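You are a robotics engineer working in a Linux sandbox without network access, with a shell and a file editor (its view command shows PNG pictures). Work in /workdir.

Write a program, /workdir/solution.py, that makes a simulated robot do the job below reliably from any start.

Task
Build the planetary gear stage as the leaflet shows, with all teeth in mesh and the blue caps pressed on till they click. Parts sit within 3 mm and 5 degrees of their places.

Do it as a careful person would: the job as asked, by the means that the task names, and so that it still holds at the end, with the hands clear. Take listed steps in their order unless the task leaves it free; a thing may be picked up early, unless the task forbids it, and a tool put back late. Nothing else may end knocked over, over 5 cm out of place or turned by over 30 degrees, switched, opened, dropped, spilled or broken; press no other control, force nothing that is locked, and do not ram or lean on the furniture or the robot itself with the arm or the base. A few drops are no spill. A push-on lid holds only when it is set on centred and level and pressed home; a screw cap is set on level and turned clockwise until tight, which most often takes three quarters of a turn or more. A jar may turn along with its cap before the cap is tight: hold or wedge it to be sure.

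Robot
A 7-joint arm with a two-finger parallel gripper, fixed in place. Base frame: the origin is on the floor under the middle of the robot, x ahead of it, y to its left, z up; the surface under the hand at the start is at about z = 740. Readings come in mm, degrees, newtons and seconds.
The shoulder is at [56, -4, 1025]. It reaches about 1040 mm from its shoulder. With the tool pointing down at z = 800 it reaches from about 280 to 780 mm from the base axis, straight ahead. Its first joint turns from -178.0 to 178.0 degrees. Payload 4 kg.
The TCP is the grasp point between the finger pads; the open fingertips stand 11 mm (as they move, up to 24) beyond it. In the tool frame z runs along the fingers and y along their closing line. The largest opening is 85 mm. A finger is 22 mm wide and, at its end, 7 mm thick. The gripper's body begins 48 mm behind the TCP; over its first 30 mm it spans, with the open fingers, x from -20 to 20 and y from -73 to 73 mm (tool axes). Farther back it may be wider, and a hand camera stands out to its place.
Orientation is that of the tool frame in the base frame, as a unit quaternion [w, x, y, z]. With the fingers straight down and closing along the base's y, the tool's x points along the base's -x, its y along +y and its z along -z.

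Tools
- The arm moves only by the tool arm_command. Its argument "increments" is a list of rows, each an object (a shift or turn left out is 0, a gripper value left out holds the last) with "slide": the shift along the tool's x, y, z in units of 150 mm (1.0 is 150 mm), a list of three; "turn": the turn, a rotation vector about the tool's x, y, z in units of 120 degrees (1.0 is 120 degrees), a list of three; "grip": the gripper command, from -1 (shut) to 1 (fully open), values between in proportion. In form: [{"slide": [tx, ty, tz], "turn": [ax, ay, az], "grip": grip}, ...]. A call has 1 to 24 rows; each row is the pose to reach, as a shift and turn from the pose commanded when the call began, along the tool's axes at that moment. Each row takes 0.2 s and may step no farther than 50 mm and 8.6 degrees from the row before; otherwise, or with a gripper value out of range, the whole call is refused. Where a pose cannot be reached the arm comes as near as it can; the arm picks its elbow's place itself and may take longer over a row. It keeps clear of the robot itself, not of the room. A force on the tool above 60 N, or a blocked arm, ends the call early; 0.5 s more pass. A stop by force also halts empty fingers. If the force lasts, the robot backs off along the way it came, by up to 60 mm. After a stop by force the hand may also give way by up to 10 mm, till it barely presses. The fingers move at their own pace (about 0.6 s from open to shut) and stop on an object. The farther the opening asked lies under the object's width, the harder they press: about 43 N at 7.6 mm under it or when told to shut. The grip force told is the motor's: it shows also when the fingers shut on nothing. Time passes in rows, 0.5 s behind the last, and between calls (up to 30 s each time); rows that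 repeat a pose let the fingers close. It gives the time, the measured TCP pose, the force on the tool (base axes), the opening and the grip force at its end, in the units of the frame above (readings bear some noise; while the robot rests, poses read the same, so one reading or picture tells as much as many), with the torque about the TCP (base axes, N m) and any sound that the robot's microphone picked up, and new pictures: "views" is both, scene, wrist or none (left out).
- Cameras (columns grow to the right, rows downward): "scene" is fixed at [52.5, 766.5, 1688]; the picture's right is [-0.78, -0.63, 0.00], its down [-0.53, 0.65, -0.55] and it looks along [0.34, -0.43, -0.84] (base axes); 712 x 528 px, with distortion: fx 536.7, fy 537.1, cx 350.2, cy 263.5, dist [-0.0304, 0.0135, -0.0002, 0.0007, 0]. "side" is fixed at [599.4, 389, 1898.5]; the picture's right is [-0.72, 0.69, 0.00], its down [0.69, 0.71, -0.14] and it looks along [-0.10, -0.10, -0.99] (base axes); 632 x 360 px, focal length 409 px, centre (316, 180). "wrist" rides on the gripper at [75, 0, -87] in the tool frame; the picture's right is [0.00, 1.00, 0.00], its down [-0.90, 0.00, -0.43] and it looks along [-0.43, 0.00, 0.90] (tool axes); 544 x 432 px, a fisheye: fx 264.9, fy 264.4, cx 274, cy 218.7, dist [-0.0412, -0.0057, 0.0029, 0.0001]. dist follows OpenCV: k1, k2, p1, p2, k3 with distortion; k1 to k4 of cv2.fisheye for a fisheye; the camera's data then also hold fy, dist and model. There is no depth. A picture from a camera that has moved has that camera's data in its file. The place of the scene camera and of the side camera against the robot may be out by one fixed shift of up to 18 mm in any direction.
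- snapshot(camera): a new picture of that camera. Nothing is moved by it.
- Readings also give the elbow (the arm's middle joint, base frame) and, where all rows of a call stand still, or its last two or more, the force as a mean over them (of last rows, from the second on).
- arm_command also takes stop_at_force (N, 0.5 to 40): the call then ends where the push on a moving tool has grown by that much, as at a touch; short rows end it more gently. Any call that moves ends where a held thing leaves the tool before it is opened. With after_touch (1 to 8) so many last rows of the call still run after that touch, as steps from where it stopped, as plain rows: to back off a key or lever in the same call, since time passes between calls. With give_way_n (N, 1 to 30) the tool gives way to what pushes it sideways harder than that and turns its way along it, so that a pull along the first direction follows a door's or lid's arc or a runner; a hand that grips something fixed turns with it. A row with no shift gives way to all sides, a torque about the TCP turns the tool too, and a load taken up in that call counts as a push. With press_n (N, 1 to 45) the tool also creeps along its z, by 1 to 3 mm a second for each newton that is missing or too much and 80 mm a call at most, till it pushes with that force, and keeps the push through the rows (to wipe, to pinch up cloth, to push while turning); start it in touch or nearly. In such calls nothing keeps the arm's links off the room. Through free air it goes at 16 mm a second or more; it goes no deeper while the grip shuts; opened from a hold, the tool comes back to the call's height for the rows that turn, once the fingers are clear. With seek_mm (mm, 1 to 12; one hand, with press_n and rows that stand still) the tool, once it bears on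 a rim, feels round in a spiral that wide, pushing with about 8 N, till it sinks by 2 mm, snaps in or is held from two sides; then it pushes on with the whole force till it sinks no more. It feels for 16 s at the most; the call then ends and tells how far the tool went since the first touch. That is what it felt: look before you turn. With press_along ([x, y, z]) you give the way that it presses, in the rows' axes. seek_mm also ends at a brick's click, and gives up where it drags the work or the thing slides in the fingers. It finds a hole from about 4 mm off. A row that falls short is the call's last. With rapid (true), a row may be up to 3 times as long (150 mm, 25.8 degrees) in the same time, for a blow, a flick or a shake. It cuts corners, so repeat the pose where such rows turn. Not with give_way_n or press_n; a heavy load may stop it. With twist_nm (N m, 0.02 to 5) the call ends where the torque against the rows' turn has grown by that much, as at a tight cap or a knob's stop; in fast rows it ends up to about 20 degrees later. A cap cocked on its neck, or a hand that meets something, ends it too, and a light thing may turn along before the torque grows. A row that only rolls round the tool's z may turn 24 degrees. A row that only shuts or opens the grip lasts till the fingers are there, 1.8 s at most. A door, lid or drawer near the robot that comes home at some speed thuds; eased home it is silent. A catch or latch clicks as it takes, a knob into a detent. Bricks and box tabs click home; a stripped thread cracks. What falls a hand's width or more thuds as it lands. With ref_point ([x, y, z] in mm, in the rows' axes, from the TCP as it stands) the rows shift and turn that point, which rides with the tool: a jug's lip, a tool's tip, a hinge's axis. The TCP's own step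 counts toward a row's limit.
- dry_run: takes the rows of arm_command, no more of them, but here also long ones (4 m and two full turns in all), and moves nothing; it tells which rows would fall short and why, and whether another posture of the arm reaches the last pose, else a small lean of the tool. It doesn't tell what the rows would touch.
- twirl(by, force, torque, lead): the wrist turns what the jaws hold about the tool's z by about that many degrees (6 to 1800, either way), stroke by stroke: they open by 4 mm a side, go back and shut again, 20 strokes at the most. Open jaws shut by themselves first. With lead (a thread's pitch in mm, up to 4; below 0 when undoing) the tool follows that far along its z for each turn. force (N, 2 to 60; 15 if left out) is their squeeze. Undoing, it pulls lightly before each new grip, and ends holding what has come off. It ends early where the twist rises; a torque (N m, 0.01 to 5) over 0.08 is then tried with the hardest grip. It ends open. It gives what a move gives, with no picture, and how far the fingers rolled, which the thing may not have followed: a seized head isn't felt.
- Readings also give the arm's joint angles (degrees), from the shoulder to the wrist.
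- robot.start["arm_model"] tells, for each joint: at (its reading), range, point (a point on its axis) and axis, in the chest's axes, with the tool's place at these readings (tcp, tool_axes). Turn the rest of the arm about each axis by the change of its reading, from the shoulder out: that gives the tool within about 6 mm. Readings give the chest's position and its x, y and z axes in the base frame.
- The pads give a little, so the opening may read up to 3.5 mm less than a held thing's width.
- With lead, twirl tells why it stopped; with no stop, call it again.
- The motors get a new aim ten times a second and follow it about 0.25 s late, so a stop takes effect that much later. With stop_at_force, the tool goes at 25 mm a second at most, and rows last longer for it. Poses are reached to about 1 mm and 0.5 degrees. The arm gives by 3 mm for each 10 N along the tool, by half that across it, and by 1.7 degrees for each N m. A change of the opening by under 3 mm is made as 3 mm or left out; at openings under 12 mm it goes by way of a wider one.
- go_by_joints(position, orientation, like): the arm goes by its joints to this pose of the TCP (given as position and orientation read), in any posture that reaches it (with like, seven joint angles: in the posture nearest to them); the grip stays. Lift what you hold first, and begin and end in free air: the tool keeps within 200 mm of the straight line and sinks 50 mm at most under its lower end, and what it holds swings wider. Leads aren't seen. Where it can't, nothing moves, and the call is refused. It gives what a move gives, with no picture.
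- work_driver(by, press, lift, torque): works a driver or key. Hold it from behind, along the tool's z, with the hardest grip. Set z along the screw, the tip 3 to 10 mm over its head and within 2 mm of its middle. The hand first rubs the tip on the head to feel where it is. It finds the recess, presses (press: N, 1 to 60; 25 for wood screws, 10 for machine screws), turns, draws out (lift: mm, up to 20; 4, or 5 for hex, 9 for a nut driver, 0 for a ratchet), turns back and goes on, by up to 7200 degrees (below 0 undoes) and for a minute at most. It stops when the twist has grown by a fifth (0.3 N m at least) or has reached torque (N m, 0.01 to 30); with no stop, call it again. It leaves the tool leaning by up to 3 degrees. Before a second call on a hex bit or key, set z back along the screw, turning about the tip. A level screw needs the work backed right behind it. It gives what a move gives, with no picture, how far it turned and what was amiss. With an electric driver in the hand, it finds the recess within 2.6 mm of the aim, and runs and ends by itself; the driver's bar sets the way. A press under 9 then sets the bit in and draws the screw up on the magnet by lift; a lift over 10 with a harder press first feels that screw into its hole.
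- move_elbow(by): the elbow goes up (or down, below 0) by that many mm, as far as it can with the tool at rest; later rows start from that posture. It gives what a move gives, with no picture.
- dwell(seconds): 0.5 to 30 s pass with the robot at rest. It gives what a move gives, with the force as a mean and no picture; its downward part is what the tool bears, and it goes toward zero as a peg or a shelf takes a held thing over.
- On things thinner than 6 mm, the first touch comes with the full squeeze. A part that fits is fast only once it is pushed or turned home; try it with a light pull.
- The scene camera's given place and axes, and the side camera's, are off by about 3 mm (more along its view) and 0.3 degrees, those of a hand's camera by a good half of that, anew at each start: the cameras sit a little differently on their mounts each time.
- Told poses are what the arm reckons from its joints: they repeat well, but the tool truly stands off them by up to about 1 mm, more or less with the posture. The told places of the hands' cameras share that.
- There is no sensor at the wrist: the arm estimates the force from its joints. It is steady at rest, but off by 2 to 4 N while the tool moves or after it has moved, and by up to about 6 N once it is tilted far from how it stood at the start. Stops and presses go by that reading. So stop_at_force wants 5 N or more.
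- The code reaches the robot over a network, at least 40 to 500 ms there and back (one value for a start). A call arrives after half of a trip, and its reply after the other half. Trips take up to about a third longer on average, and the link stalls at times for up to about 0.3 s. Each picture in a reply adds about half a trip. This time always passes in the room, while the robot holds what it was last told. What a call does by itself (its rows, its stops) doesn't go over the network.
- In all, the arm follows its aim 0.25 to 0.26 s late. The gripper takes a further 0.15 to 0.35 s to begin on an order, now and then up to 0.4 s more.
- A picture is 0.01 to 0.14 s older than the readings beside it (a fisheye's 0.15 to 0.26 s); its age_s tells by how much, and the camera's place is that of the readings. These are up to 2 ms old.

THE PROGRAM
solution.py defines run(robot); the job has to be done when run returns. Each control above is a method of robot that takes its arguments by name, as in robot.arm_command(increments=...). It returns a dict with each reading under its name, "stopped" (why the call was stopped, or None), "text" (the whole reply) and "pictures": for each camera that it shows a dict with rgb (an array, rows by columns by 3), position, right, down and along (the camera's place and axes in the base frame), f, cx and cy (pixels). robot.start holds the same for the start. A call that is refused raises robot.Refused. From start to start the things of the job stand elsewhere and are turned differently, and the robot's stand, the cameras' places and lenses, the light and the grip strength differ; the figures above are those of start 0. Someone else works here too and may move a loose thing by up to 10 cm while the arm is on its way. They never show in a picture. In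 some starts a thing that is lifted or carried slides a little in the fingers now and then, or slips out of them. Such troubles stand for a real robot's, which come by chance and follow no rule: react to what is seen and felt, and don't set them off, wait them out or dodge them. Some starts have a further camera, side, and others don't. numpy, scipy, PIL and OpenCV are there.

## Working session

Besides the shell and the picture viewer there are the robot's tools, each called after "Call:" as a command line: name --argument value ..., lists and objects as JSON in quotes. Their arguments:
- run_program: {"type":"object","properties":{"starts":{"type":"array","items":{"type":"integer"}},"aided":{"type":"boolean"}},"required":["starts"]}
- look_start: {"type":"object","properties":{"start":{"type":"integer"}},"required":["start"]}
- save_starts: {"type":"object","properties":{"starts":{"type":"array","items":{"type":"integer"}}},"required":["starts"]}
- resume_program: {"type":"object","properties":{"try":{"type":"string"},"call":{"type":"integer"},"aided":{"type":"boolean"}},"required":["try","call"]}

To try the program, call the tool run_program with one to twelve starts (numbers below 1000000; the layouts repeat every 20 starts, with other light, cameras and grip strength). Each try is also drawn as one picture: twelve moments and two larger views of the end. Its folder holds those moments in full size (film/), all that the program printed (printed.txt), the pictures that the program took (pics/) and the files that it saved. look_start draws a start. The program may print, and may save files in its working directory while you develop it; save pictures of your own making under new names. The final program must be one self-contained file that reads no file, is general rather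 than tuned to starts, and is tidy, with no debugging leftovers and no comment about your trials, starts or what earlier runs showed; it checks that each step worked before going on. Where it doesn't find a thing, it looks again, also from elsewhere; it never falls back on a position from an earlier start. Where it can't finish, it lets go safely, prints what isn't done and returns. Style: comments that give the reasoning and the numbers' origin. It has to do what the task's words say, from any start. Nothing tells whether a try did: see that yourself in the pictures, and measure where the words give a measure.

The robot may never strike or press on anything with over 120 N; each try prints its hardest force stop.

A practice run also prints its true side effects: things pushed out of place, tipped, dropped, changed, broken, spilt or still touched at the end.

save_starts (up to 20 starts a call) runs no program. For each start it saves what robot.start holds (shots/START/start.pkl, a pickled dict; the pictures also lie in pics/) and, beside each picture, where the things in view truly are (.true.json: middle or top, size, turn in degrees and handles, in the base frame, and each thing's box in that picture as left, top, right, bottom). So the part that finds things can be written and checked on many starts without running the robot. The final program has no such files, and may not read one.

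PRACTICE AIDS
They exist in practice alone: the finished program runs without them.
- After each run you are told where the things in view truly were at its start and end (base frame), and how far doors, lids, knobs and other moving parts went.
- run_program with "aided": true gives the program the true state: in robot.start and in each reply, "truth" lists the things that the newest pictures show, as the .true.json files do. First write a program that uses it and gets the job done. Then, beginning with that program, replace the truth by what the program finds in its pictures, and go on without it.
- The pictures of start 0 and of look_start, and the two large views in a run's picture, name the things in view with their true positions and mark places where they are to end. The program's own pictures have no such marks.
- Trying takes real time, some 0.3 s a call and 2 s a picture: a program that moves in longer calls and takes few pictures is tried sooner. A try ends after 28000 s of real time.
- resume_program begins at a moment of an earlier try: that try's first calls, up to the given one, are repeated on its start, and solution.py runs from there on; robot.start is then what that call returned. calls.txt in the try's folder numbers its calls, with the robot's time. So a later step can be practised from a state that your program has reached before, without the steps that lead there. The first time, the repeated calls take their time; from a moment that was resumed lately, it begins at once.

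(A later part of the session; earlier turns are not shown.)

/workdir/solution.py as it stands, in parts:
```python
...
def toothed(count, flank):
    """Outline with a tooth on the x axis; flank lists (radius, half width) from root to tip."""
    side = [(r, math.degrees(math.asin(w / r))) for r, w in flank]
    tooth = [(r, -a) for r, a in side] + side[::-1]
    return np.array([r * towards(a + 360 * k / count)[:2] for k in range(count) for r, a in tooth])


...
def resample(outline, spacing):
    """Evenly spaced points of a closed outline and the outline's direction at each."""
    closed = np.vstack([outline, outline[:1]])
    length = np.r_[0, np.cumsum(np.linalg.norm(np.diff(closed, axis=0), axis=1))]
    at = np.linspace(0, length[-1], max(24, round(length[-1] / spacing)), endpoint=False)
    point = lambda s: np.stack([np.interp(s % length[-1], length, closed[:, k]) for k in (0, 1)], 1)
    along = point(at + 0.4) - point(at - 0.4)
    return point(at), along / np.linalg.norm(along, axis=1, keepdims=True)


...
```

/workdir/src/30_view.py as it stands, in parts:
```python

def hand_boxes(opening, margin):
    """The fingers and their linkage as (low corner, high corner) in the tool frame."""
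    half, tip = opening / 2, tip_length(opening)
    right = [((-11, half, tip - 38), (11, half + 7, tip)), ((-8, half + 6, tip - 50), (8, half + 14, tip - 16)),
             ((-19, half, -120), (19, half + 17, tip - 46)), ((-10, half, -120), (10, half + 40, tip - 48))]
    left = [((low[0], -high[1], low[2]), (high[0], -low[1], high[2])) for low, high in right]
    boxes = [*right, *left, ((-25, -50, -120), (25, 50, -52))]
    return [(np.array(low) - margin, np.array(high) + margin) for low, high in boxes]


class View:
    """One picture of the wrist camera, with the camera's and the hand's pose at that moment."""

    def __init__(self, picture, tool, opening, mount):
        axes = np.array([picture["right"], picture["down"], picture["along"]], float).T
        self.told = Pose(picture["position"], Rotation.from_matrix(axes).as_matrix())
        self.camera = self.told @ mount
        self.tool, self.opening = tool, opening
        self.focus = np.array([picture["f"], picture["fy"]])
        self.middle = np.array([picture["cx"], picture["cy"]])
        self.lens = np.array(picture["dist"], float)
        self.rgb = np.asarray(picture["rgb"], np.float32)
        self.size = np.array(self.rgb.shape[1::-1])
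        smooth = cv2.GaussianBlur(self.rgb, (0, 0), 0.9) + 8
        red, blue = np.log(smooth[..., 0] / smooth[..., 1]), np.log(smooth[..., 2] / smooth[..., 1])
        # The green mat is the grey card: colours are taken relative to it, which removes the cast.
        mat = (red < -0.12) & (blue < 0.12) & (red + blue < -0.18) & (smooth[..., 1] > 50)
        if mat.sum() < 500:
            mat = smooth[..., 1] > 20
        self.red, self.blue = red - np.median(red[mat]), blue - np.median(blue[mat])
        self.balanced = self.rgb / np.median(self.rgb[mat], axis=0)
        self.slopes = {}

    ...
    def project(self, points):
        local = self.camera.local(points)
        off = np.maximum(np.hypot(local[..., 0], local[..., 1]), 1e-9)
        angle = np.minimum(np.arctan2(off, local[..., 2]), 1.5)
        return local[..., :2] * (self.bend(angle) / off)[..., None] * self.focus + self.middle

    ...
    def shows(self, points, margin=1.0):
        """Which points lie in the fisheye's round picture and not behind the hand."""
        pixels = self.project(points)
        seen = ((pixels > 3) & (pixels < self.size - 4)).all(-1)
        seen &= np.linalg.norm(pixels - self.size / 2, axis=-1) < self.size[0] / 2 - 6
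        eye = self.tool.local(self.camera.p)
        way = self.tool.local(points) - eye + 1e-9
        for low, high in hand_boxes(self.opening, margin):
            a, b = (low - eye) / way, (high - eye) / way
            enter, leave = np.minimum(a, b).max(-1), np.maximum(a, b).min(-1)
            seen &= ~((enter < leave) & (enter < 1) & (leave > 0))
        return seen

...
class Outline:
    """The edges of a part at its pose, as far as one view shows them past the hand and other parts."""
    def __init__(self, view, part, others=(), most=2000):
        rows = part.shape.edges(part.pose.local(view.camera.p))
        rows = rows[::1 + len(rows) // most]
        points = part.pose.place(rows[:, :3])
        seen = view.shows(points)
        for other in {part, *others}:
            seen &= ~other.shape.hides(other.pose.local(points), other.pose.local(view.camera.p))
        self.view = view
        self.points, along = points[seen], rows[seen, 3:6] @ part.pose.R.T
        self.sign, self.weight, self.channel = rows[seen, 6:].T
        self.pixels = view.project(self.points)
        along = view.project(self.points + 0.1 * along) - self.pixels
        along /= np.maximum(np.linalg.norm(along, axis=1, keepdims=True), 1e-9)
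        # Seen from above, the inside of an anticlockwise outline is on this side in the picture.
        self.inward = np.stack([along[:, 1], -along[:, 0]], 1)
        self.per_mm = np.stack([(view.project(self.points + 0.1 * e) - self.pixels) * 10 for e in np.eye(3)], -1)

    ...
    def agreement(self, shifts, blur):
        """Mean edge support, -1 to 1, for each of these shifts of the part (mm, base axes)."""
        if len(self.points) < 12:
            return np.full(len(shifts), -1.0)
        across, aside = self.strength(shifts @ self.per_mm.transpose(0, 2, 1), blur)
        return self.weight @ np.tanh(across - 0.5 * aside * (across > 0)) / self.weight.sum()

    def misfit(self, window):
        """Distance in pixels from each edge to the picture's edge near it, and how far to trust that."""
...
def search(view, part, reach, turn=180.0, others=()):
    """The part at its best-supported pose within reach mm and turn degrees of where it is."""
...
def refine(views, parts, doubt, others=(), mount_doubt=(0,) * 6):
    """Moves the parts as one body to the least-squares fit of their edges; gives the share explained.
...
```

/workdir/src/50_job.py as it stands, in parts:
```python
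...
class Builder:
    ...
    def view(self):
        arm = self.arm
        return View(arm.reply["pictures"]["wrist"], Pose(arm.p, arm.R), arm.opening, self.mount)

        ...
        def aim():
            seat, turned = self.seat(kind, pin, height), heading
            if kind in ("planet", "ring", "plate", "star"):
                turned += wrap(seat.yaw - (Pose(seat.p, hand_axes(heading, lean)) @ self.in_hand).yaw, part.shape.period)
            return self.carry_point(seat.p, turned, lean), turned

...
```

View /workdir/v/a.png

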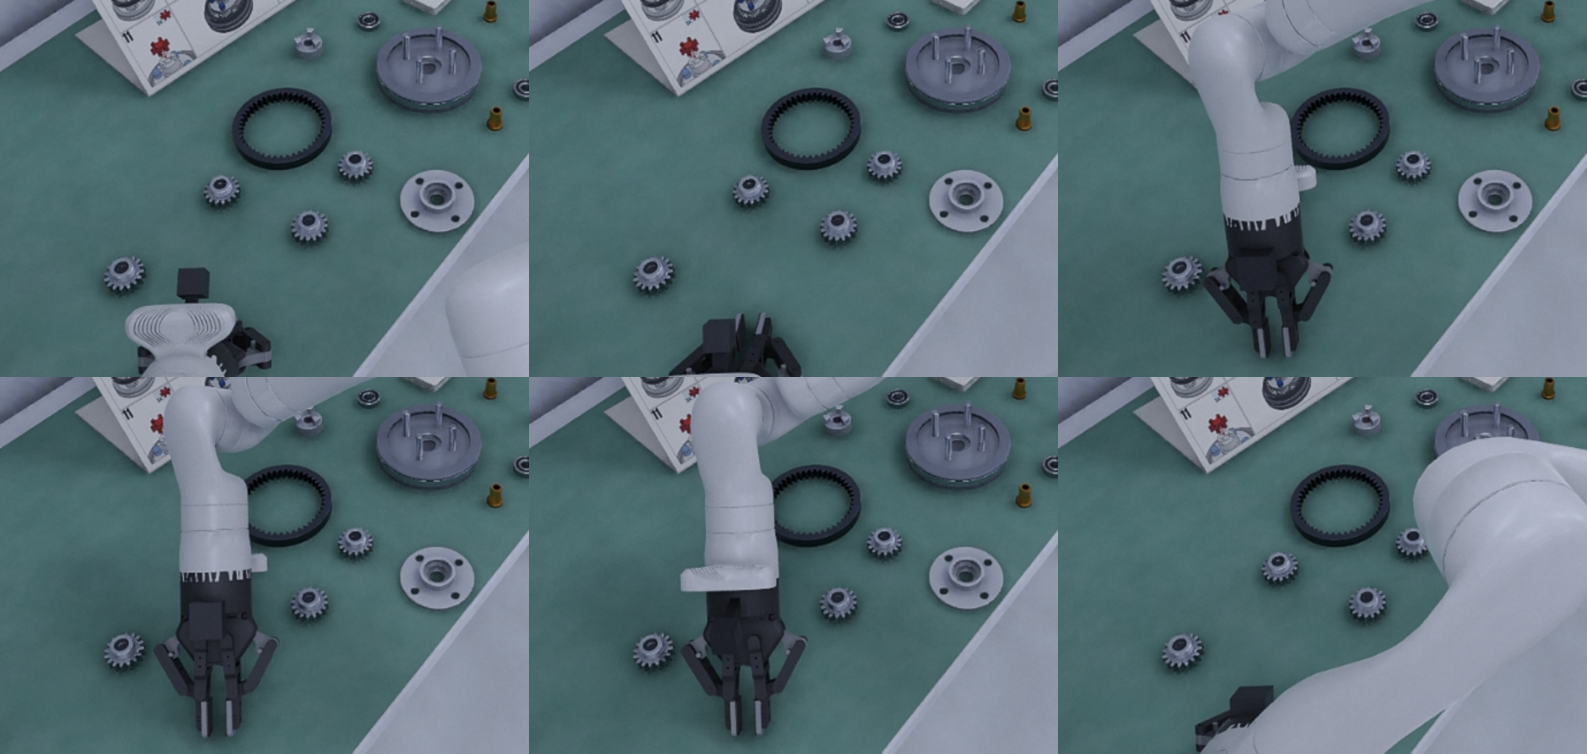

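```bash
cd /workdir && cp -r src src_v1 && cat > src/10_arm.py <<'E'
"""Builds the planetary gear stage.

The wrist camera finds each part by fitting a model of its edges to the pictures.  A part is taken,
measured in the fingers, lined up with its seat in one picture that shows both, let down under a
force limit and pressed home.  Depth, sound and a further picture tell whether it sits.  A part that
is not where it was, slides or falls is searched for, stood up if it lies, and taken again.

Lengths are in mm, angles in degrees, forces in N.
"""
import functools
import itertools
import math

import cv2
import numpy as np
from scipy import ndimage, sparse
from scipy.spatial.transform import Rotation

BENCH_Z = 740.0                             # from the task; the calibration refines it
SHOULDER = np.array([60.0, 0.0, 1025.0])    # where the arm model's first two axes cross
UP = np.array([0.0, 0.0, 1.0])


class Mishap(Exception):
    """Something went wrong that another attempt can put right."""


class GiveUp(Exception):
    """The job cannot go on."""


# ---------------------------------------------------------------------------------------- geometry

def wrap(angle, period=360.0):
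    return (angle + period / 2) % period - period / 2


def towards(angle):
    return np.array([math.cos(math.radians(angle)), math.sin(math.radians(angle)), 0.0])


def direction_of(vector):
    return math.degrees(math.atan2(vector[1], vector[0]))


def spin(vector):
    return Rotation.from_rotvec(np.asarray(vector, float), degrees=True).as_matrix()


def spin_of(matrix):
    return Rotation.from_matrix(matrix).as_rotvec(degrees=True)


def bearing_of(point):
    return direction_of(point - SHOULDER)


def apart(a, b):
    """Distance as seen from above."""
    return np.linalg.norm(a[..., :2] - b[..., :2], axis=-1)


def raised(point, z):
    return np.array([point[0], point[1], z])


def polar(distance, bearing, z):
    return raised(SHOULDER + distance * towards(bearing), z)


class Pose:
    """Place and axes of a thing; a part's origin is the middle of its underside."""

    def __init__(self, p, R=None):
        self.p = np.array(p, float)
        self.R = np.eye(3) if R is None else R

    def __matmul__(self, other):
        return Pose(self.p + self.R @ other.p, self.R @ other.R)

    def inverse(self):
        return Pose(-self.R.T @ self.p, self.R.T)

    def place(self, points):
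        return points @ self.R.T + self.p

    def local(self, points):
        return (points - self.p) @ self.R

    @property
    def yaw(self):
        return direction_of(self.R[:, 0])

    @property
    def tilt(self):
        return math.degrees(math.acos(np.clip(self.R[2, 2], -1, 1)))


def upright(p, yaw=0.0):
    return Pose(p, spin([0, 0, yaw]))


# ------------------------------------------------------------------------------------ arm and hand

def hand_axes(heading, lean=0.0):
    """Fingers down, the camera's side towards `heading`; a lean swings the fingertips that way."""
    return spin([0, 0, heading]) @ spin([0, -lean, 0]) @ np.diag([1.0, -1.0, -1.0])


def heading_at(point, heading):
    """The same heading, counted so that the wrist is wound up least with the hand at this point."""
    return bearing_of(point) + wrap(heading - bearing_of(point))


def reachable(p, heading, lean):
    """Whether the arm has this pose with some reserve, with its elbow up.

    The wrist lies 309.5 mm behind the TCP and at most 735 mm from the shoulder (arm model).  The last
    joint ends at 175 degrees, and the one before it lets the fingers lean inward by about 30.
    """
    fingers = hand_axes(heading, lean)[:, 2]
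    wrist = p - 309.5 * fingers
    return (np.linalg.norm(wrist - SHOULDER) < 724 and apart(wrist, SHOULDER) > 230
            and abs(wrap(heading - bearing_of(p))) <= 160 and fingers @ towards(bearing_of(wrist)) > -0.5)


def tip_length(opening):
    """How far the fingertips stand beyond the TCP; they swing on a linkage (measured by touch)."""
    return float(np.interp(opening, [17, 30, 43, 64, 85], [24.0, 23.6, 22.1, 17.8, 11.0]))


def grip_value(opening):
    """The gripper command that gives this opening (measured on the empty gripper)."""
    return float(np.interp(opening, [0, 3.6, 8.5, 17.0, 30.0, 42.4, 64.2, 85],
                           [-1, -0.9, -0.8, -0.6, -0.3, 0, 0.5, 1]))


def gripper_boxes(opening):
    """Fingers, linkage and palm as (low corner, high corner) in the tool frame; sizes from the task."""
    half, tip = opening / 2, tip_length(opening)
    right = [((-11, half, tip - 38), (11, half + 7, tip)), ((-8, half + 6, tip - 50), (8, half + 14, tip - 16)),
             ((-19, half, -120), (19, half + 17, tip - 46)), ((-10, half, -120), (10, half + 40, tip - 48))]
    left = [((low[0], -high[1], low[2]), (high[0], -low[1], high[2])) for low, high in right]
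    return np.array([*right, *left, ((-25, -50, -120), (25, 50, -52))], float)


@functools.lru_cache(maxsize=None)
def hand_points(opening):
    """Points all over the gripper, the camera boxes on either side of it and the wrist."""
    boxes = [*gripper_boxes(opening), ((-95, -18, -110), (95, 18, -70)), ((-50, -50, -360), (75, 50, -140))]
    points = []
    for low, high in boxes:
        spacing = max(6.0, -high[2] / 4)        # finest at the fingers, which go between things
        points += itertools.product(*(np.linspace(a, b, 2 + int((b - a) / spacing)) for a, b in zip(low, high)))
    return np.array(points)


class Arm:
    """Moves the TCP through poses given as (place, heading, lean), and notices what goes wrong on the way."""
    ROW_LENGTH, ROW_TURN, ROWS = 44.0, 7.5, 22      # a little under the limits of arm_command

    def __init__(self, robot):
        self.robot = robot
        self.held_width = None
        self.sounds = ""
        self.read(robot.start)
        self.aim_at_reading()

    def read(self, reply):
        w, x, y, z = reply["orientation"]
        self.reply, self.opening = reply, reply["gripper_width"]
        self.tool = Pose(reply["position"], Rotation.from_quat([x, y, z, w]).as_matrix())
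        self.sounds += " " + str(reply.get("heard") or "")

    def aim_at_reading(self):
        """Rows count from the commanded pose, `aim`; after a stop that is the measured one."""
        self.aim, self.readings = self.tool, 1
        R = self.tool.R
        self.heading = heading_at(self.tool.p, direction_of(R[:, 1]) + 90)
        self.lean = math.degrees(math.atan2(R[2, 0], -R[2, 2]))

    def raise_elbow(self, p):
        """Into the posture with the elbow on top, which keeps the arm high above the bench."""
        x, y, z, w = Rotation.from_matrix(hand_axes(bearing_of(p))).as_quat()
        self.read(self.robot.go_by_joints(position=p.tolist(), orientation=[w, x, y, z],
                                          like=[bearing_of(p), 20, 0, 90, 0, 70, 0]))
        self.aim_at_reading()

    def send(self, stops, opening=None, look=False, **options):
        """One call with a row for each stop; tells whether the call was stopped."""
        stops = stops + stops[-1:] * 2 * look       # a picture is up to 0.26 s old, so rest before it
        rows = [{"slide": (self.aim.local(p) / 150).tolist(),
                 "turn": (spin_of(self.aim.R.T @ hand_axes(heading, lean)) / 120).tolist(),
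                 **({} if opening is None else {"grip": grip_value(opening)})} for p, heading, lean in stops]
        self.read(self.robot.arm_command(increments=rows, **options, **({"views": "wrist"} if look else {})))
        p, self.heading, self.lean = stops[-1]
        stopped = self.reply["stopped"] or ""
        trace(self, p, options)  # DEV
        if stopped or "press_n" in options or np.linalg.norm(self.tool.p - p) > 5:
            self.aim_at_reading()
        elif "stop_at_force" in options:
            self.aim = Pose(p, hand_axes(self.heading, self.lean))      # a light touch holds the reading back
        else:
            # One reading is off by up to 1 mm; their running mean keeps `aim` from drifting.
            self.readings = min(self.readings + 1, 8)
            R = hand_axes(self.heading, self.lean)
            self.aim = Pose(p + (self.tool.p - p) / self.readings, spin(spin_of(self.tool.R @ R.T) / self.readings) @ R)
        if self.held_width and ("left the tool" in stopped or self.opening < self.held_width - 3):
            raise Mishap("the part slipped")
        return bool(stopped)

    def rows_to(self, stops, length):
        """Stops from the present aim through these, no farther apart than a row may be."""
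        rows, last = [], np.array([*self.aim.p, self.heading, self.lean])
        for p, heading, lean in stops:
            way = np.array([*p, heading, lean]) - last
            count = max(1, math.ceil(max(np.linalg.norm(way[:3]) / length, np.linalg.norm(way[3:]) / self.ROW_TURN)))
            rows += [(v[:3], *v[3:]) for v in last + np.outer(np.arange(1, count + 1) / count, way)]
            last = last + way
        return rows

    def go(self, *stops, opening=None, look=False):
        """Through free air."""
        rows = self.rows_to(stops, self.ROW_LENGTH)
        while rows:
            now, rows = rows[:self.ROWS], rows[self.ROWS:]
            if self.send(now, opening, look and not rows) or np.linalg.norm(self.tool.p - now[-1][0]) > 5:
                raise Mishap("the arm did not get there")

    def feel(self, p, force, heading=None):
        """Slowly along a straight line, up to a touch; tells whether there was one."""
        length = max(3.0, np.linalg.norm(p - self.aim.p) / self.ROWS + 0.01)
        stop = (p, self.heading if heading is None else heading, self.lean)
        return self.send(self.rows_to([stop], length), stop_at_force=force)

    def stay(self, rows=1, **options):
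        """Rows that stand still, for the fingers, a press or a picture."""
        return self.send([(self.aim.p, self.heading, self.lean)] * rows, **options)
E
cat > src/20_shapes.py <<'E'


# -------------------------------------------------------------------------------- the parts' shapes

def circle(radius, centre=(0, 0), count=180):
    angles = np.linspace(0, 2 * math.pi, count, endpoint=False)
    return np.stack([np.cos(angles), np.sin(angles)], 1) * radius + centre[:2]


def toothed(count, flank):
    """Outline with a tooth on the x axis; flank lists (radius, half width) from root to tip."""
    side = [(r, math.degrees(math.asin(w / r))) for r, w in flank]
    tooth = [(r, -a) for r, a in side] + side[::-1]
    return np.array([r * towards(a + 360 * k / count)[:2] for k in range(count) for r, a in tooth])


def sector(inner, outer, middle, half):
    arc = np.linspace(-half, half, 5)
    return np.array([outer * towards(middle + a)[:2] for a in arc] + [inner * towards(middle - a)[:2] for a in arc])


def resample(outline, spacing):
    """Evenly spaced points of a closed outline and the outline's direction at each."""
    closed = np.vstack([outline, outline[:1]])
    length = np.r_[0, np.cumsum(np.linalg.norm(np.diff(closed, axis=0), axis=1))]
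    at = np.linspace(0, length[-1], max(24, round(length[-1] / spacing)), endpoint=False)
    behind, here, ahead = (np.stack([np.interp((at + shift) % length[-1], length, axis) for axis in closed.T], 1)
                           for shift in (-0.4, 0, 0.4))
    return here, (ahead - behind) / np.linalg.norm(ahead - behind, axis=1, keepdims=True)


def edge_rows(points, z, along, traits):
    """Edges are rows of (point, direction, sign, weight, channel); the inside lies left of the direction."""
    return np.column_stack([points, np.full(len(points), z), along, np.zeros(len(points)),
                            np.tile(traits, (len(points), 1))])


class Tube:
    """An upright hollow cylinder, the building block of all shapes."""

    def __init__(self, inner, outer, low, high, centre=(0, 0)):
        self.inner, self.outer, self.low, self.high, self.centre = inner, outer, low, high, np.array(centre[:2])

    def beside(self, radius):
        return np.maximum(radius - self.outer, self.inner - radius if self.inner else -np.inf)

    def distance(self, points):
        outside = np.stack([self.beside(apart(points, self.centre)),
                            np.maximum(self.low - points[..., 2], points[..., 2] - self.high)])
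        return np.linalg.norm(np.maximum(outside, 0), axis=0) + np.minimum(outside.max(0), 0)

    def hides(self, points, eye, margin):
        way = eye - points + 1e-9
        ends = (np.array([[self.low - margin], [self.high + margin]]) - points[:, 2]) / way[:, 2]
        enter, leave = np.maximum(ends.min(0), 0), np.minimum(ends.max(0), 1)
        start, way = points[:, :2] - self.centre, way[:, :2]
        closest = np.clip(-(start * way).sum(1) / (way * way).sum(1), enter, leave)
        near, *far = (np.linalg.norm(start + way * t[:, None], axis=1) for t in (closest, enter, leave))
        return (enter < leave) & (near < self.outer + margin) & (np.maximum(*far) > self.inner - margin)

    def skin(self, spacing):
        """Points on both ends and on the outer wall."""
        radii = np.linspace(self.inner, self.outer, 2 + int((self.outer - self.inner) / spacing))
        levels = np.linspace(self.low, self.high, 2 + int((self.high - self.low) / spacing))
        rings = [(r, z) for r in radii for z in (self.low, self.high)] + [(self.outer, z) for z in levels[1:-1]]
        return np.array([(*p, z) for r, z in rings for p in circle(r, self.centre, 1 + int(2 * math.pi * r / spacing))])

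    def contour(self, eye, traits, ends=True):
        """The edges where the tube ends as seen from this eye."""
        away = eye[:2] - self.centre
        normals = circle(1, count=max(24, round(5 * self.outer)))
        wall_shows = normals @ away > self.outer
        rows = [np.zeros((0, 9))]
        for z, facing in ((self.low, -1), (self.high, 1)) if ends else ():
            above = np.sign(eye[2] - z)
            rim = normals[wall_shows != (above == facing)]
            rows.append(edge_rows(self.centre + self.outer * rim, z, above * rim[:, ::-1] * [-1, 1], traits))
        for side in (1, -1) if np.linalg.norm(away) > 3 * self.outer else ():
            angle = direction_of(away) + side * math.degrees(math.acos(self.outer / np.linalg.norm(away)))
            rows.append([[*(self.centre + self.outer * towards(angle)[:2]), z, 0, 0, side, *traits]
                         for z in np.arange(self.low + 0.7, self.high, 1.4)])
        return np.vstack(rows)


class Mark:
    """An anticlockwise outline on a part's top (or, `under`, its underside); a number stands for a circle.

    sign: +1 if its inside looks brighter in its channel, -1 if darker, 0 if that changes with the light.
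    """

    def __init__(self, outline, z, sign=0, weight=1.0, channel=None, under=False):
        self.outline = circle(outline) if np.isscalar(outline) else outline
        self.z, self.sign, self.weight, self.channel, self.under = z, sign, weight, channel, under


class Shape:
    """A kind of part.  period: the turn after which it looks the same, 0 if it is round."""

    def __init__(self, colour, period, tubes, marks, posts=()):
        self.colour, self.period, self.tubes, self.posts = colour, period, tubes, posts
        self.reversible = not any(mark.under for mark in marks)      # either side may be up
        widest = max(tubes, key=lambda tube: tube.outer)
        self.radius, self.level, self.height = widest.outer, widest.high, max(tube.high for tube in tubes)
        self.middle = UP * self.height / 2
        self.skin = np.vstack([tube.skin(max(3.0, self.radius / 8)) for tube in tubes])
        self.marks = []
        for mark in marks:
            points, along = resample(mark.outline, max(1.0, self.radius / 45))
            traits = [mark.sign, mark.weight, CHANNELS.index(mark.channel or colour)]
            self.marks.append((mark.under, edge_rows(points, mark.z, -along if mark.under else along, traits)))

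    def distance(self, points):
        return np.min([tube.distance(points) for tube in self.tubes], axis=0)

    def hides(self, points, eye, margin=-0.9):
        """Which points this shape hides; it is shrunk, so that no wall hides the edge that lies on it."""
        return np.any([tube.hides(points, eye, margin) for tube in self.tubes], axis=0)

    def edges(self, eye):
        """The edges that show from this eye, all in the part's frame."""
        sight = (eye - self.middle) / np.linalg.norm(eye - self.middle)
        channel = CHANNELS.index(self.colour)
        rows = [rows for under, rows in self.marks if (-sight[2] if under else sight[2]) > 0.35]
        rows = np.vstack(rows + [post.contour(eye, [0, 0.5, channel], ends=False) for post in self.posts]
                         + [np.zeros((0, 9))])
        rows = rows[~self.hides(rows[:, :3], eye)]
        # Steel walls mirror the mat, so their contour is used only where the marks show badly.
        if self.colour in ("bronze", "blue") or abs(sight[2]) < 0.55:
            contour = np.vstack([tube.contour(eye, [1, 1, channel]) for tube in self.tubes])
            rows = np.vstack([rows, contour[~self.hides(contour[:, :3] - 90 * sight, eye - 0 * sight)]])
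        return rows


# Weights of red, green and blue, each divided by the mat's own, that set a material off from the mat.
CHANNEL_WEIGHTS = {"steel": (0.7, -0.3, 0.3), "dark": (1.5, -3.0, 1.5), "bronze": (1.0, -0.3, -0.5),
                   "blue": (-0.2, -0.8, 1.0), "red": (0.8, -0.6, 0.0)}
CHANNELS = list(CHANNEL_WEIGHTS)

# Sizes are those of the parts, measured in calibrated pictures; odd tenths come from their chamfers.
# The gears have 12, 16 and 44 teeth of module 2.5, which puts the planets (12 + 16) * 1.25 mm out.
PIN_CIRCLE = 35.0
PINS = [PIN_CIRCLE * towards(90 * pin) for pin in range(4)]
SUN_TEETH = toothed(12, [(12.0, 1.7), (14, 2.0), (15.2, 1.8), (17.2, 0.65)])
PLANET_TEETH = toothed(16, [(17.0, 1.95), (18.8, 2.05), (20.2, 1.8), (22.2, 0.7)])
RING_GAPS = toothed(44, [(52.8, 3.05), (55.2, 2.1), (58, 0.7)])
STAR_ARMS = toothed(6, [(9.7, 2.0), (20.1, 3.8)])
JAW_ANGLES = (0, 120, 240)
SHAPES = {
    "carrier": Shape("steel", 90,
                     [Tube(59, 74.5, 0, 26), Tube(18, 60, 0, 20), Tube(10.8, 19, 0, 14),
                      *[Tube(0, 5, 20, 66, pin) for pin in PINS]],
                     [Mark(75, 24.2, +1, channel="dark"), Mark(58.6, 20.5, +1, 0.3), Mark(10.8, 13.5, -1),
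                      *[Mark(circle(3.4, pin), 66) for pin in PINS]],
                     posts=[Tube(0, 5, 22, 63, pin) for pin in PINS]),
    "bearing": Shape("steel", 0, [Tube(7.5, 17.5, 0, 11)],
                     [Mark(17.4, 10.4, +1, 0.5), Mark(14.6, 10.8, -1), Mark(10.4, 10.6, +1), Mark(7.7, 10.2, -1, 0.3)]),
    "sun": Shape("steel", 30, [Tube(0, 7.4, 0, 11), Tube(0, 17, 11, 25), Tube(0, 7.4, 25, 75)],
                 [Mark(SUN_TEETH, 25, +1), Mark(6, 75), Mark(SUN_TEETH, 11, +1, under=True)]),
    "bush": Shape("bronze", 0, [Tube(5, 11, 0.5, 5.6), Tube(5, 8, 5.6, 30.5)],
                  [Mark(7.2, 30.5, +1), Mark(4.9, 30.7, -1), Mark(5, 0, -1, under=True)]),
    "planet": Shape("steel", 22.5, [Tube(8.2, 22, 0, 14), Tube(8.2, 13, 14, 24)],
                    [Mark(PLANET_TEETH, 13.7, +1), Mark(12.2, 24, +1, 0.3), Mark(8.2, 24, -1),
                     Mark(PLANET_TEETH, 0.3, +1, under=True), Mark(8.2, 0, -1, under=True)]),
    "ring": Shape("dark", 360 / 44, [Tube(53, 66, 0, 16)], [Mark(66, 15.7, +1), Mark(RING_GAPS, 15.7, -1)]),
    "plate": Shape("steel", 90, [Tube(9, 46, 0, 6), Tube(13, 22, 6, 12), Tube(17.8, 22, 12, 18)],
                   [Mark(45.9, 5.6, +1), Mark(21.7, 17.5, +1, 0.3), Mark(18.1, 17.2, -1, 0.5), Mark(8.8, 5.5, -1, 0.5),
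                    *[Mark(circle(5.3, pin), 5.7, -1) for pin in PINS], Mark(45.9, 0.4, +1, under=True),
                    Mark(8.8, 0.5, -1, under=True)]),
    "cap": Shape("blue", 0, [Tube(5, 9.1, 0.8, 11.3), Tube(0, 6, 9.5, 14)],
                 [Mark(6, 14, +1, 0.5, "steel"), Mark(5, 0, -1, under=True)]),
    "hub": Shape("steel", 120, [Tube(7.5, 20, 0, 17), *[Tube(0, 4.5, 17, 29, 15 * towards(a)) for a in JAW_ANGLES]],
                 [Mark(20, 17, +1), Mark(7.4, 17, -1), *[Mark(sector(10.5, 19.7, a, 15), 28.5, +1, 0.7) for a in JAW_ANGLES],
                  Mark(20, 0.5, +1, under=True), Mark(7.4, 0, -1, under=True)]),
    "star": Shape("red", 60, [Tube(0, 20, 0, 12.5)], [Mark(STAR_ARMS, 12.5, +1)]),
}


class Part:
    """support: how well pictures bear the pose out, up to 1.  lost: the pose is only where it last was."""

    def __init__(self, kind, pose, support=1.0):
        self.kind, self.shape, self.pose, self.support, self.lost = kind, SHAPES[kind], pose, support, False

    @property
    def middle(self):
        return self.pose.place(self.shape.middle)

    def hides(self, points, eye, **options):
        return self.shape.hides(self.pose.local(points), self.pose.local(eye), **options)
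E
python3 - <<'E'
s=open('/workdir/src/20_shapes.py').read()
s=s.replace("""            rows = np.vstack([rows, contour[~self.hides(contour[:, :3] - 90 * sight, eye - 0 * sight)]])
""","""            beyond = 2 * contour[:, :3] - eye       # with the part itself behind it, an edge is no contour
            rows = np.vstack([rows, contour[~self.hides(beyond, eye)]])
""")
open('/workdir/src/20_shapes.py','w').write(s)

s=open('/workdir/src/30_view.py').read()
a=s.index("def hand_boxes"); b=s.index("class View")
s=s[:a]+"# ---------------------------------------------------------------------------------------- pictures\n\n"+s[b:]
s=s.replace("""    def __init__(self, picture, tool, opening, mount):
        axes = np.array([picture["right"], picture["down"], picture["along"]], float).T
        self.told = Pose(picture["position"], Rotation.from_matrix(axes).as_matrix())
        self.camera = self.told @ mount
        self.tool, self.opening = tool, opening
""","""    def __init__(self, picture, tool, opening, mount):
        self.tool, self.camera, self.opening = tool, tool @ mount, opening
""")
s=s.replace("""        for low, high in hand_boxes(self.opening, margin):
            a, b = (low - eye) / way, (high - eye) / way
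""","""        for low, high in gripper_boxes(self.opening):
            a, b = (low - margin - eye) / way, (high + margin - eye) / way
""")
s=s.replace("""        for other in {part, *others}:
            seen &= ~other.shape.hides(other.pose.local(points), other.pose.local(view.camera.p))
""","""        for other in set(others) - {part}:
            seen &= ~other.hides(points, view.camera.p)
""")
s=s.replace("        # Seen from above, the inside of an anticlockwise outline is on this side in the picture.\n","")
open('/workdir/src/30_view.py','w').write(s)
E
cat > dev.py <<'E'
import glob, pickle, json, sys, time, os
def log(*a): print(*[round(x,2) if isinstance(x,float) else x for x in a])
def keep(*a,**k): pass
def trace(*a): pass
for f in sorted(glob.glob('/workdir/src/[0-%s]*.py'%os.environ.get('UPTO','8'))):
    exec(compile(open(f).read(),f,'exec'))
np.set_printoptions(precision=2,suppress=True,linewidth=200)
NAMES={'planet carrier':'carrier','sealed bearing':'bearing','sun gear':'sun','bronze planet bush':'bush','planet gear':'planet','ring gear':'ring','carrier plate':'plate','coupling hub':'hub','red coupling star':'star','blue pin cap':'cap'}
def draw(v,parts,others=(),centre=None,half=None,size=300,gain=1.2,dots=True):
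    sh,pose=parts[0].shape,parts[0].pose
    X=pose.place(np.array([0,0,sh.height/2])) if centre is None else np.array(centre,float)
    half=half or max(sh.radius*1.25,sh.height*0.55); uv=v.project(X); s=half*265/np.linalg.norm(X-v.camera.p); k=2*s/size
    im=cv2.warpAffine(np.ascontiguousarray(v.rgb[...,::-1]),np.array([[k,0,uv[0]-s],[0,k,uv[1]-s]]),(size,size),flags=cv2.INTER_CUBIC|cv2.WARP_INVERSE_MAP)
    im=np.clip(im*gain,0,255).astype(np.uint8)
    for it in parts if dots else []:
        o=Outline(v,it,[*parts,*others])
        if len(o.points)<2: continue
        gap,tr=o.misfit(1.0)
        for q,g,t in zip((o.pixels-(uv-s))/k,gap,tr):
            cv2.circle(im,(int(round(q[0]*8)),int(round(q[1]*8))),9,(0,255,0) if t>0.3 and abs(g)<0.8 else (0,0,255),-1,cv2.LINE_AA,3)
    return im
def sheet(name,ims,n):
    ims=list(ims); ims+=[ims[0]*0]*(-len(ims)%n)
    cv2.imwrite(name,np.vstack([np.hstack(ims[k:k+n]) for k in range(0,len(ims),n)]))
def load(run):
    out=[]
    for k in pickle.load(open(glob.glob(f'/workdir/runs/{run}/kept.pkl')[0],'rb')):
        pic=dict(rgb=cv2.imdecode(k['png'],1),f=k['focus'][0],fy=k['focus'][1],cx=k['middle'][0],cy=k['middle'][1],dist=k['lens'])
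        tool=Pose(*k['tool'])
        v=View(pic,tool,k['opening'],tool.inverse()@Pose(*k['camera']))
        v.tag=k['tag']; v.parts=[Part(a,Pose(b,c)) for a,b,c in k['parts']]; v.others=[Part(a,Pose(b,c)) for a,b,c in k['others']]; v.extra=k.get('extra')
        out.append(v)
    return out
E
cat > t1.py <<'E'
from dev import *
import collections
R=collections.defaultdict(list); ims=[]
for run in ['010_start4','010_start8','010_start16','010_start17']:
    for v in load(run):
        if v.tag in('pick','held'):
            p=v.parts[0]
            f=search(v,p,2.0,3); sh=refine([v],[f],(2,2,0,0,0,4))
            sup=Outline(v,f).agreement(np.zeros((1,3)),0.7)[0]
            off=apart(v.camera.p,p.pose.p)
            key=(p.kind,v.tag,'over' if off<40 else 'obl')
            R[key].append([sup,sh,*(v.tool.R.T@(f.pose.p-p.pose.p))[:2]])
            if p.kind in('cap','bush') and run[-1] in '47' and len(R[key])%6==1: ims.append(draw(v,[f],size=260,half=22))
for k in sorted(R): a=np.array(R[k]); print(k,len(a),'sup',a[:,0].min().round(2),a[:,0].mean().round(2),'share',a[:,1].mean().round(2),'d',a[:,2:].mean(0),a[:,2:].std(0))
sheet('v/a.png',ims,6)
E
export OMP_NUM_THREADS=1 OPENBLAS_NUM_THREADS=1 UPTO=3; time python3 t1.py
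```

```text
('bearing', 'held', 'obl') 8 sup 0.73 0.91 share 0.89 d [-0.27 -0.34] [0.35 0.73]
('bearing', 'pick', 'obl') 8 sup 0.93 0.97 share 0.99 d [ 0.01 -0.07] [0.03 0.08]
('bearing', 'pick', 'over') 8 sup 0.95 0.99 share 0.99 d [-0. -0.] [0. 0.]
('bush', 'held', 'obl') 18 sup 0.3 0.74 share 0.7 d [ 0.05 -0.16] [0.95 0.78]
('bush', 'held', 'over') 1 sup 0.64 0.64 share 0.5 d [0.66 0.86] [0. 0.]
('bush', 'pick', 'obl') 18 sup 0.85 0.88 share 0.7 d [ 0.08 -0.  ] [0.04 0.09]
('bush', 'pick', 'over') 20 sup 0.79 0.88 share 0.7 d [-0.01  0.  ] [0.02 0.03]
('cap', 'held', 'obl') 22 sup 0.27 0.42 share 0.58 d [-0.48 -0.2 ] [0.86 0.93]
('cap', 'pick', 'obl') 22 sup 0.65 0.73 share 0.83 d [-0.09 -0.03] [0.05 0.15]
('cap', 'pick', 'over') 22 sup 0.74 0.86 share 0.96 d [ 0.   -0.01] [0.02 0.01]
('hub', 'held', 'obl') 5 sup 0.45 0.56 share 0.55 d [-0.29  0.09] [0.56 0.72]
('hub', 'pick', 'obl') 5 sup 0.77 0.8 share 0.73 d [-0.02  0.01] [0.05 0.14]
('hub', 'pick', 'over') 5 sup 0.89 0.91 share 0.85 d [-0.01 -0.  ] [0.01 0.01]
('planet', 'held', 'obl') 17 sup 0.5 0.66 share 0.7 d [0.38 0.02] [1.06 0.82]
('planet', 'pick', 'obl') 17 sup 0.85 0.91 share 0.9 d [ 0.01 -0.12] [0.02 0.14]
('planet', 'pick', 'over') 17 sup 0.97 0.97 share 0.97 d [0. 0.] [0. 0.]
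('plate', 'held', 'obl') 5 sup 0.79 0.82 share 0.75 d [-0.17 -0.09] [0.22 0.57]
('plate', 'pick', 'obl') 5 sup 0.93 0.94 share 0.93 d [-0.01 -0.15] [0.03 0.15]
('plate', 'pick', 'over') 5 sup 0.97 0.98 share 1.0 d [-0.  0.] [0. 0.]
('ring', 'held', 'obl') 4 sup 0.26 0.34 share 0.29 d [0.83 0.74] [0.7  1.69]
('ring', 'pick', 'obl') 8 sup 0.86 0.9 share 0.93 d [ 0.   -0.08] [0.02 0.11]
('star', 'held', 'obl') 6 sup 0.77 0.82 share 0.81 d [-0.08 -0.29] [0.46 0.76]
('star', 'held', 'over') 1 sup 0.91 0.91 share 0.85 d [ 0.1  -1.23] [0. 0.]
('star', 'pick', 'obl') 6 sup 0.91 0.93 share 0.91 d [ 0.   -0.02] [0.03 0.17]
('star', 'pick', 'over') 8 sup 0.95 0.97 share 0.93 d [ 0. -0.] [0.01 0.  ]
('sun', 'held', 'obl') 5 sup 0.6 0.72 share 0.73 d [-0.59  0.01] [0.25 0.84]
('sun', 'pick', 'obl') 5 sup 0.92 0.95 share 0.94 d [-0.  -0.2] [0.04 0.05]
('sun', 'pick', 'over') 5 sup 0.91 0.96 share 0.95 d [-0.  0.] [0. 0.]
real	0m30.496s
user	0m28.090s
sys	0m2.037s
```

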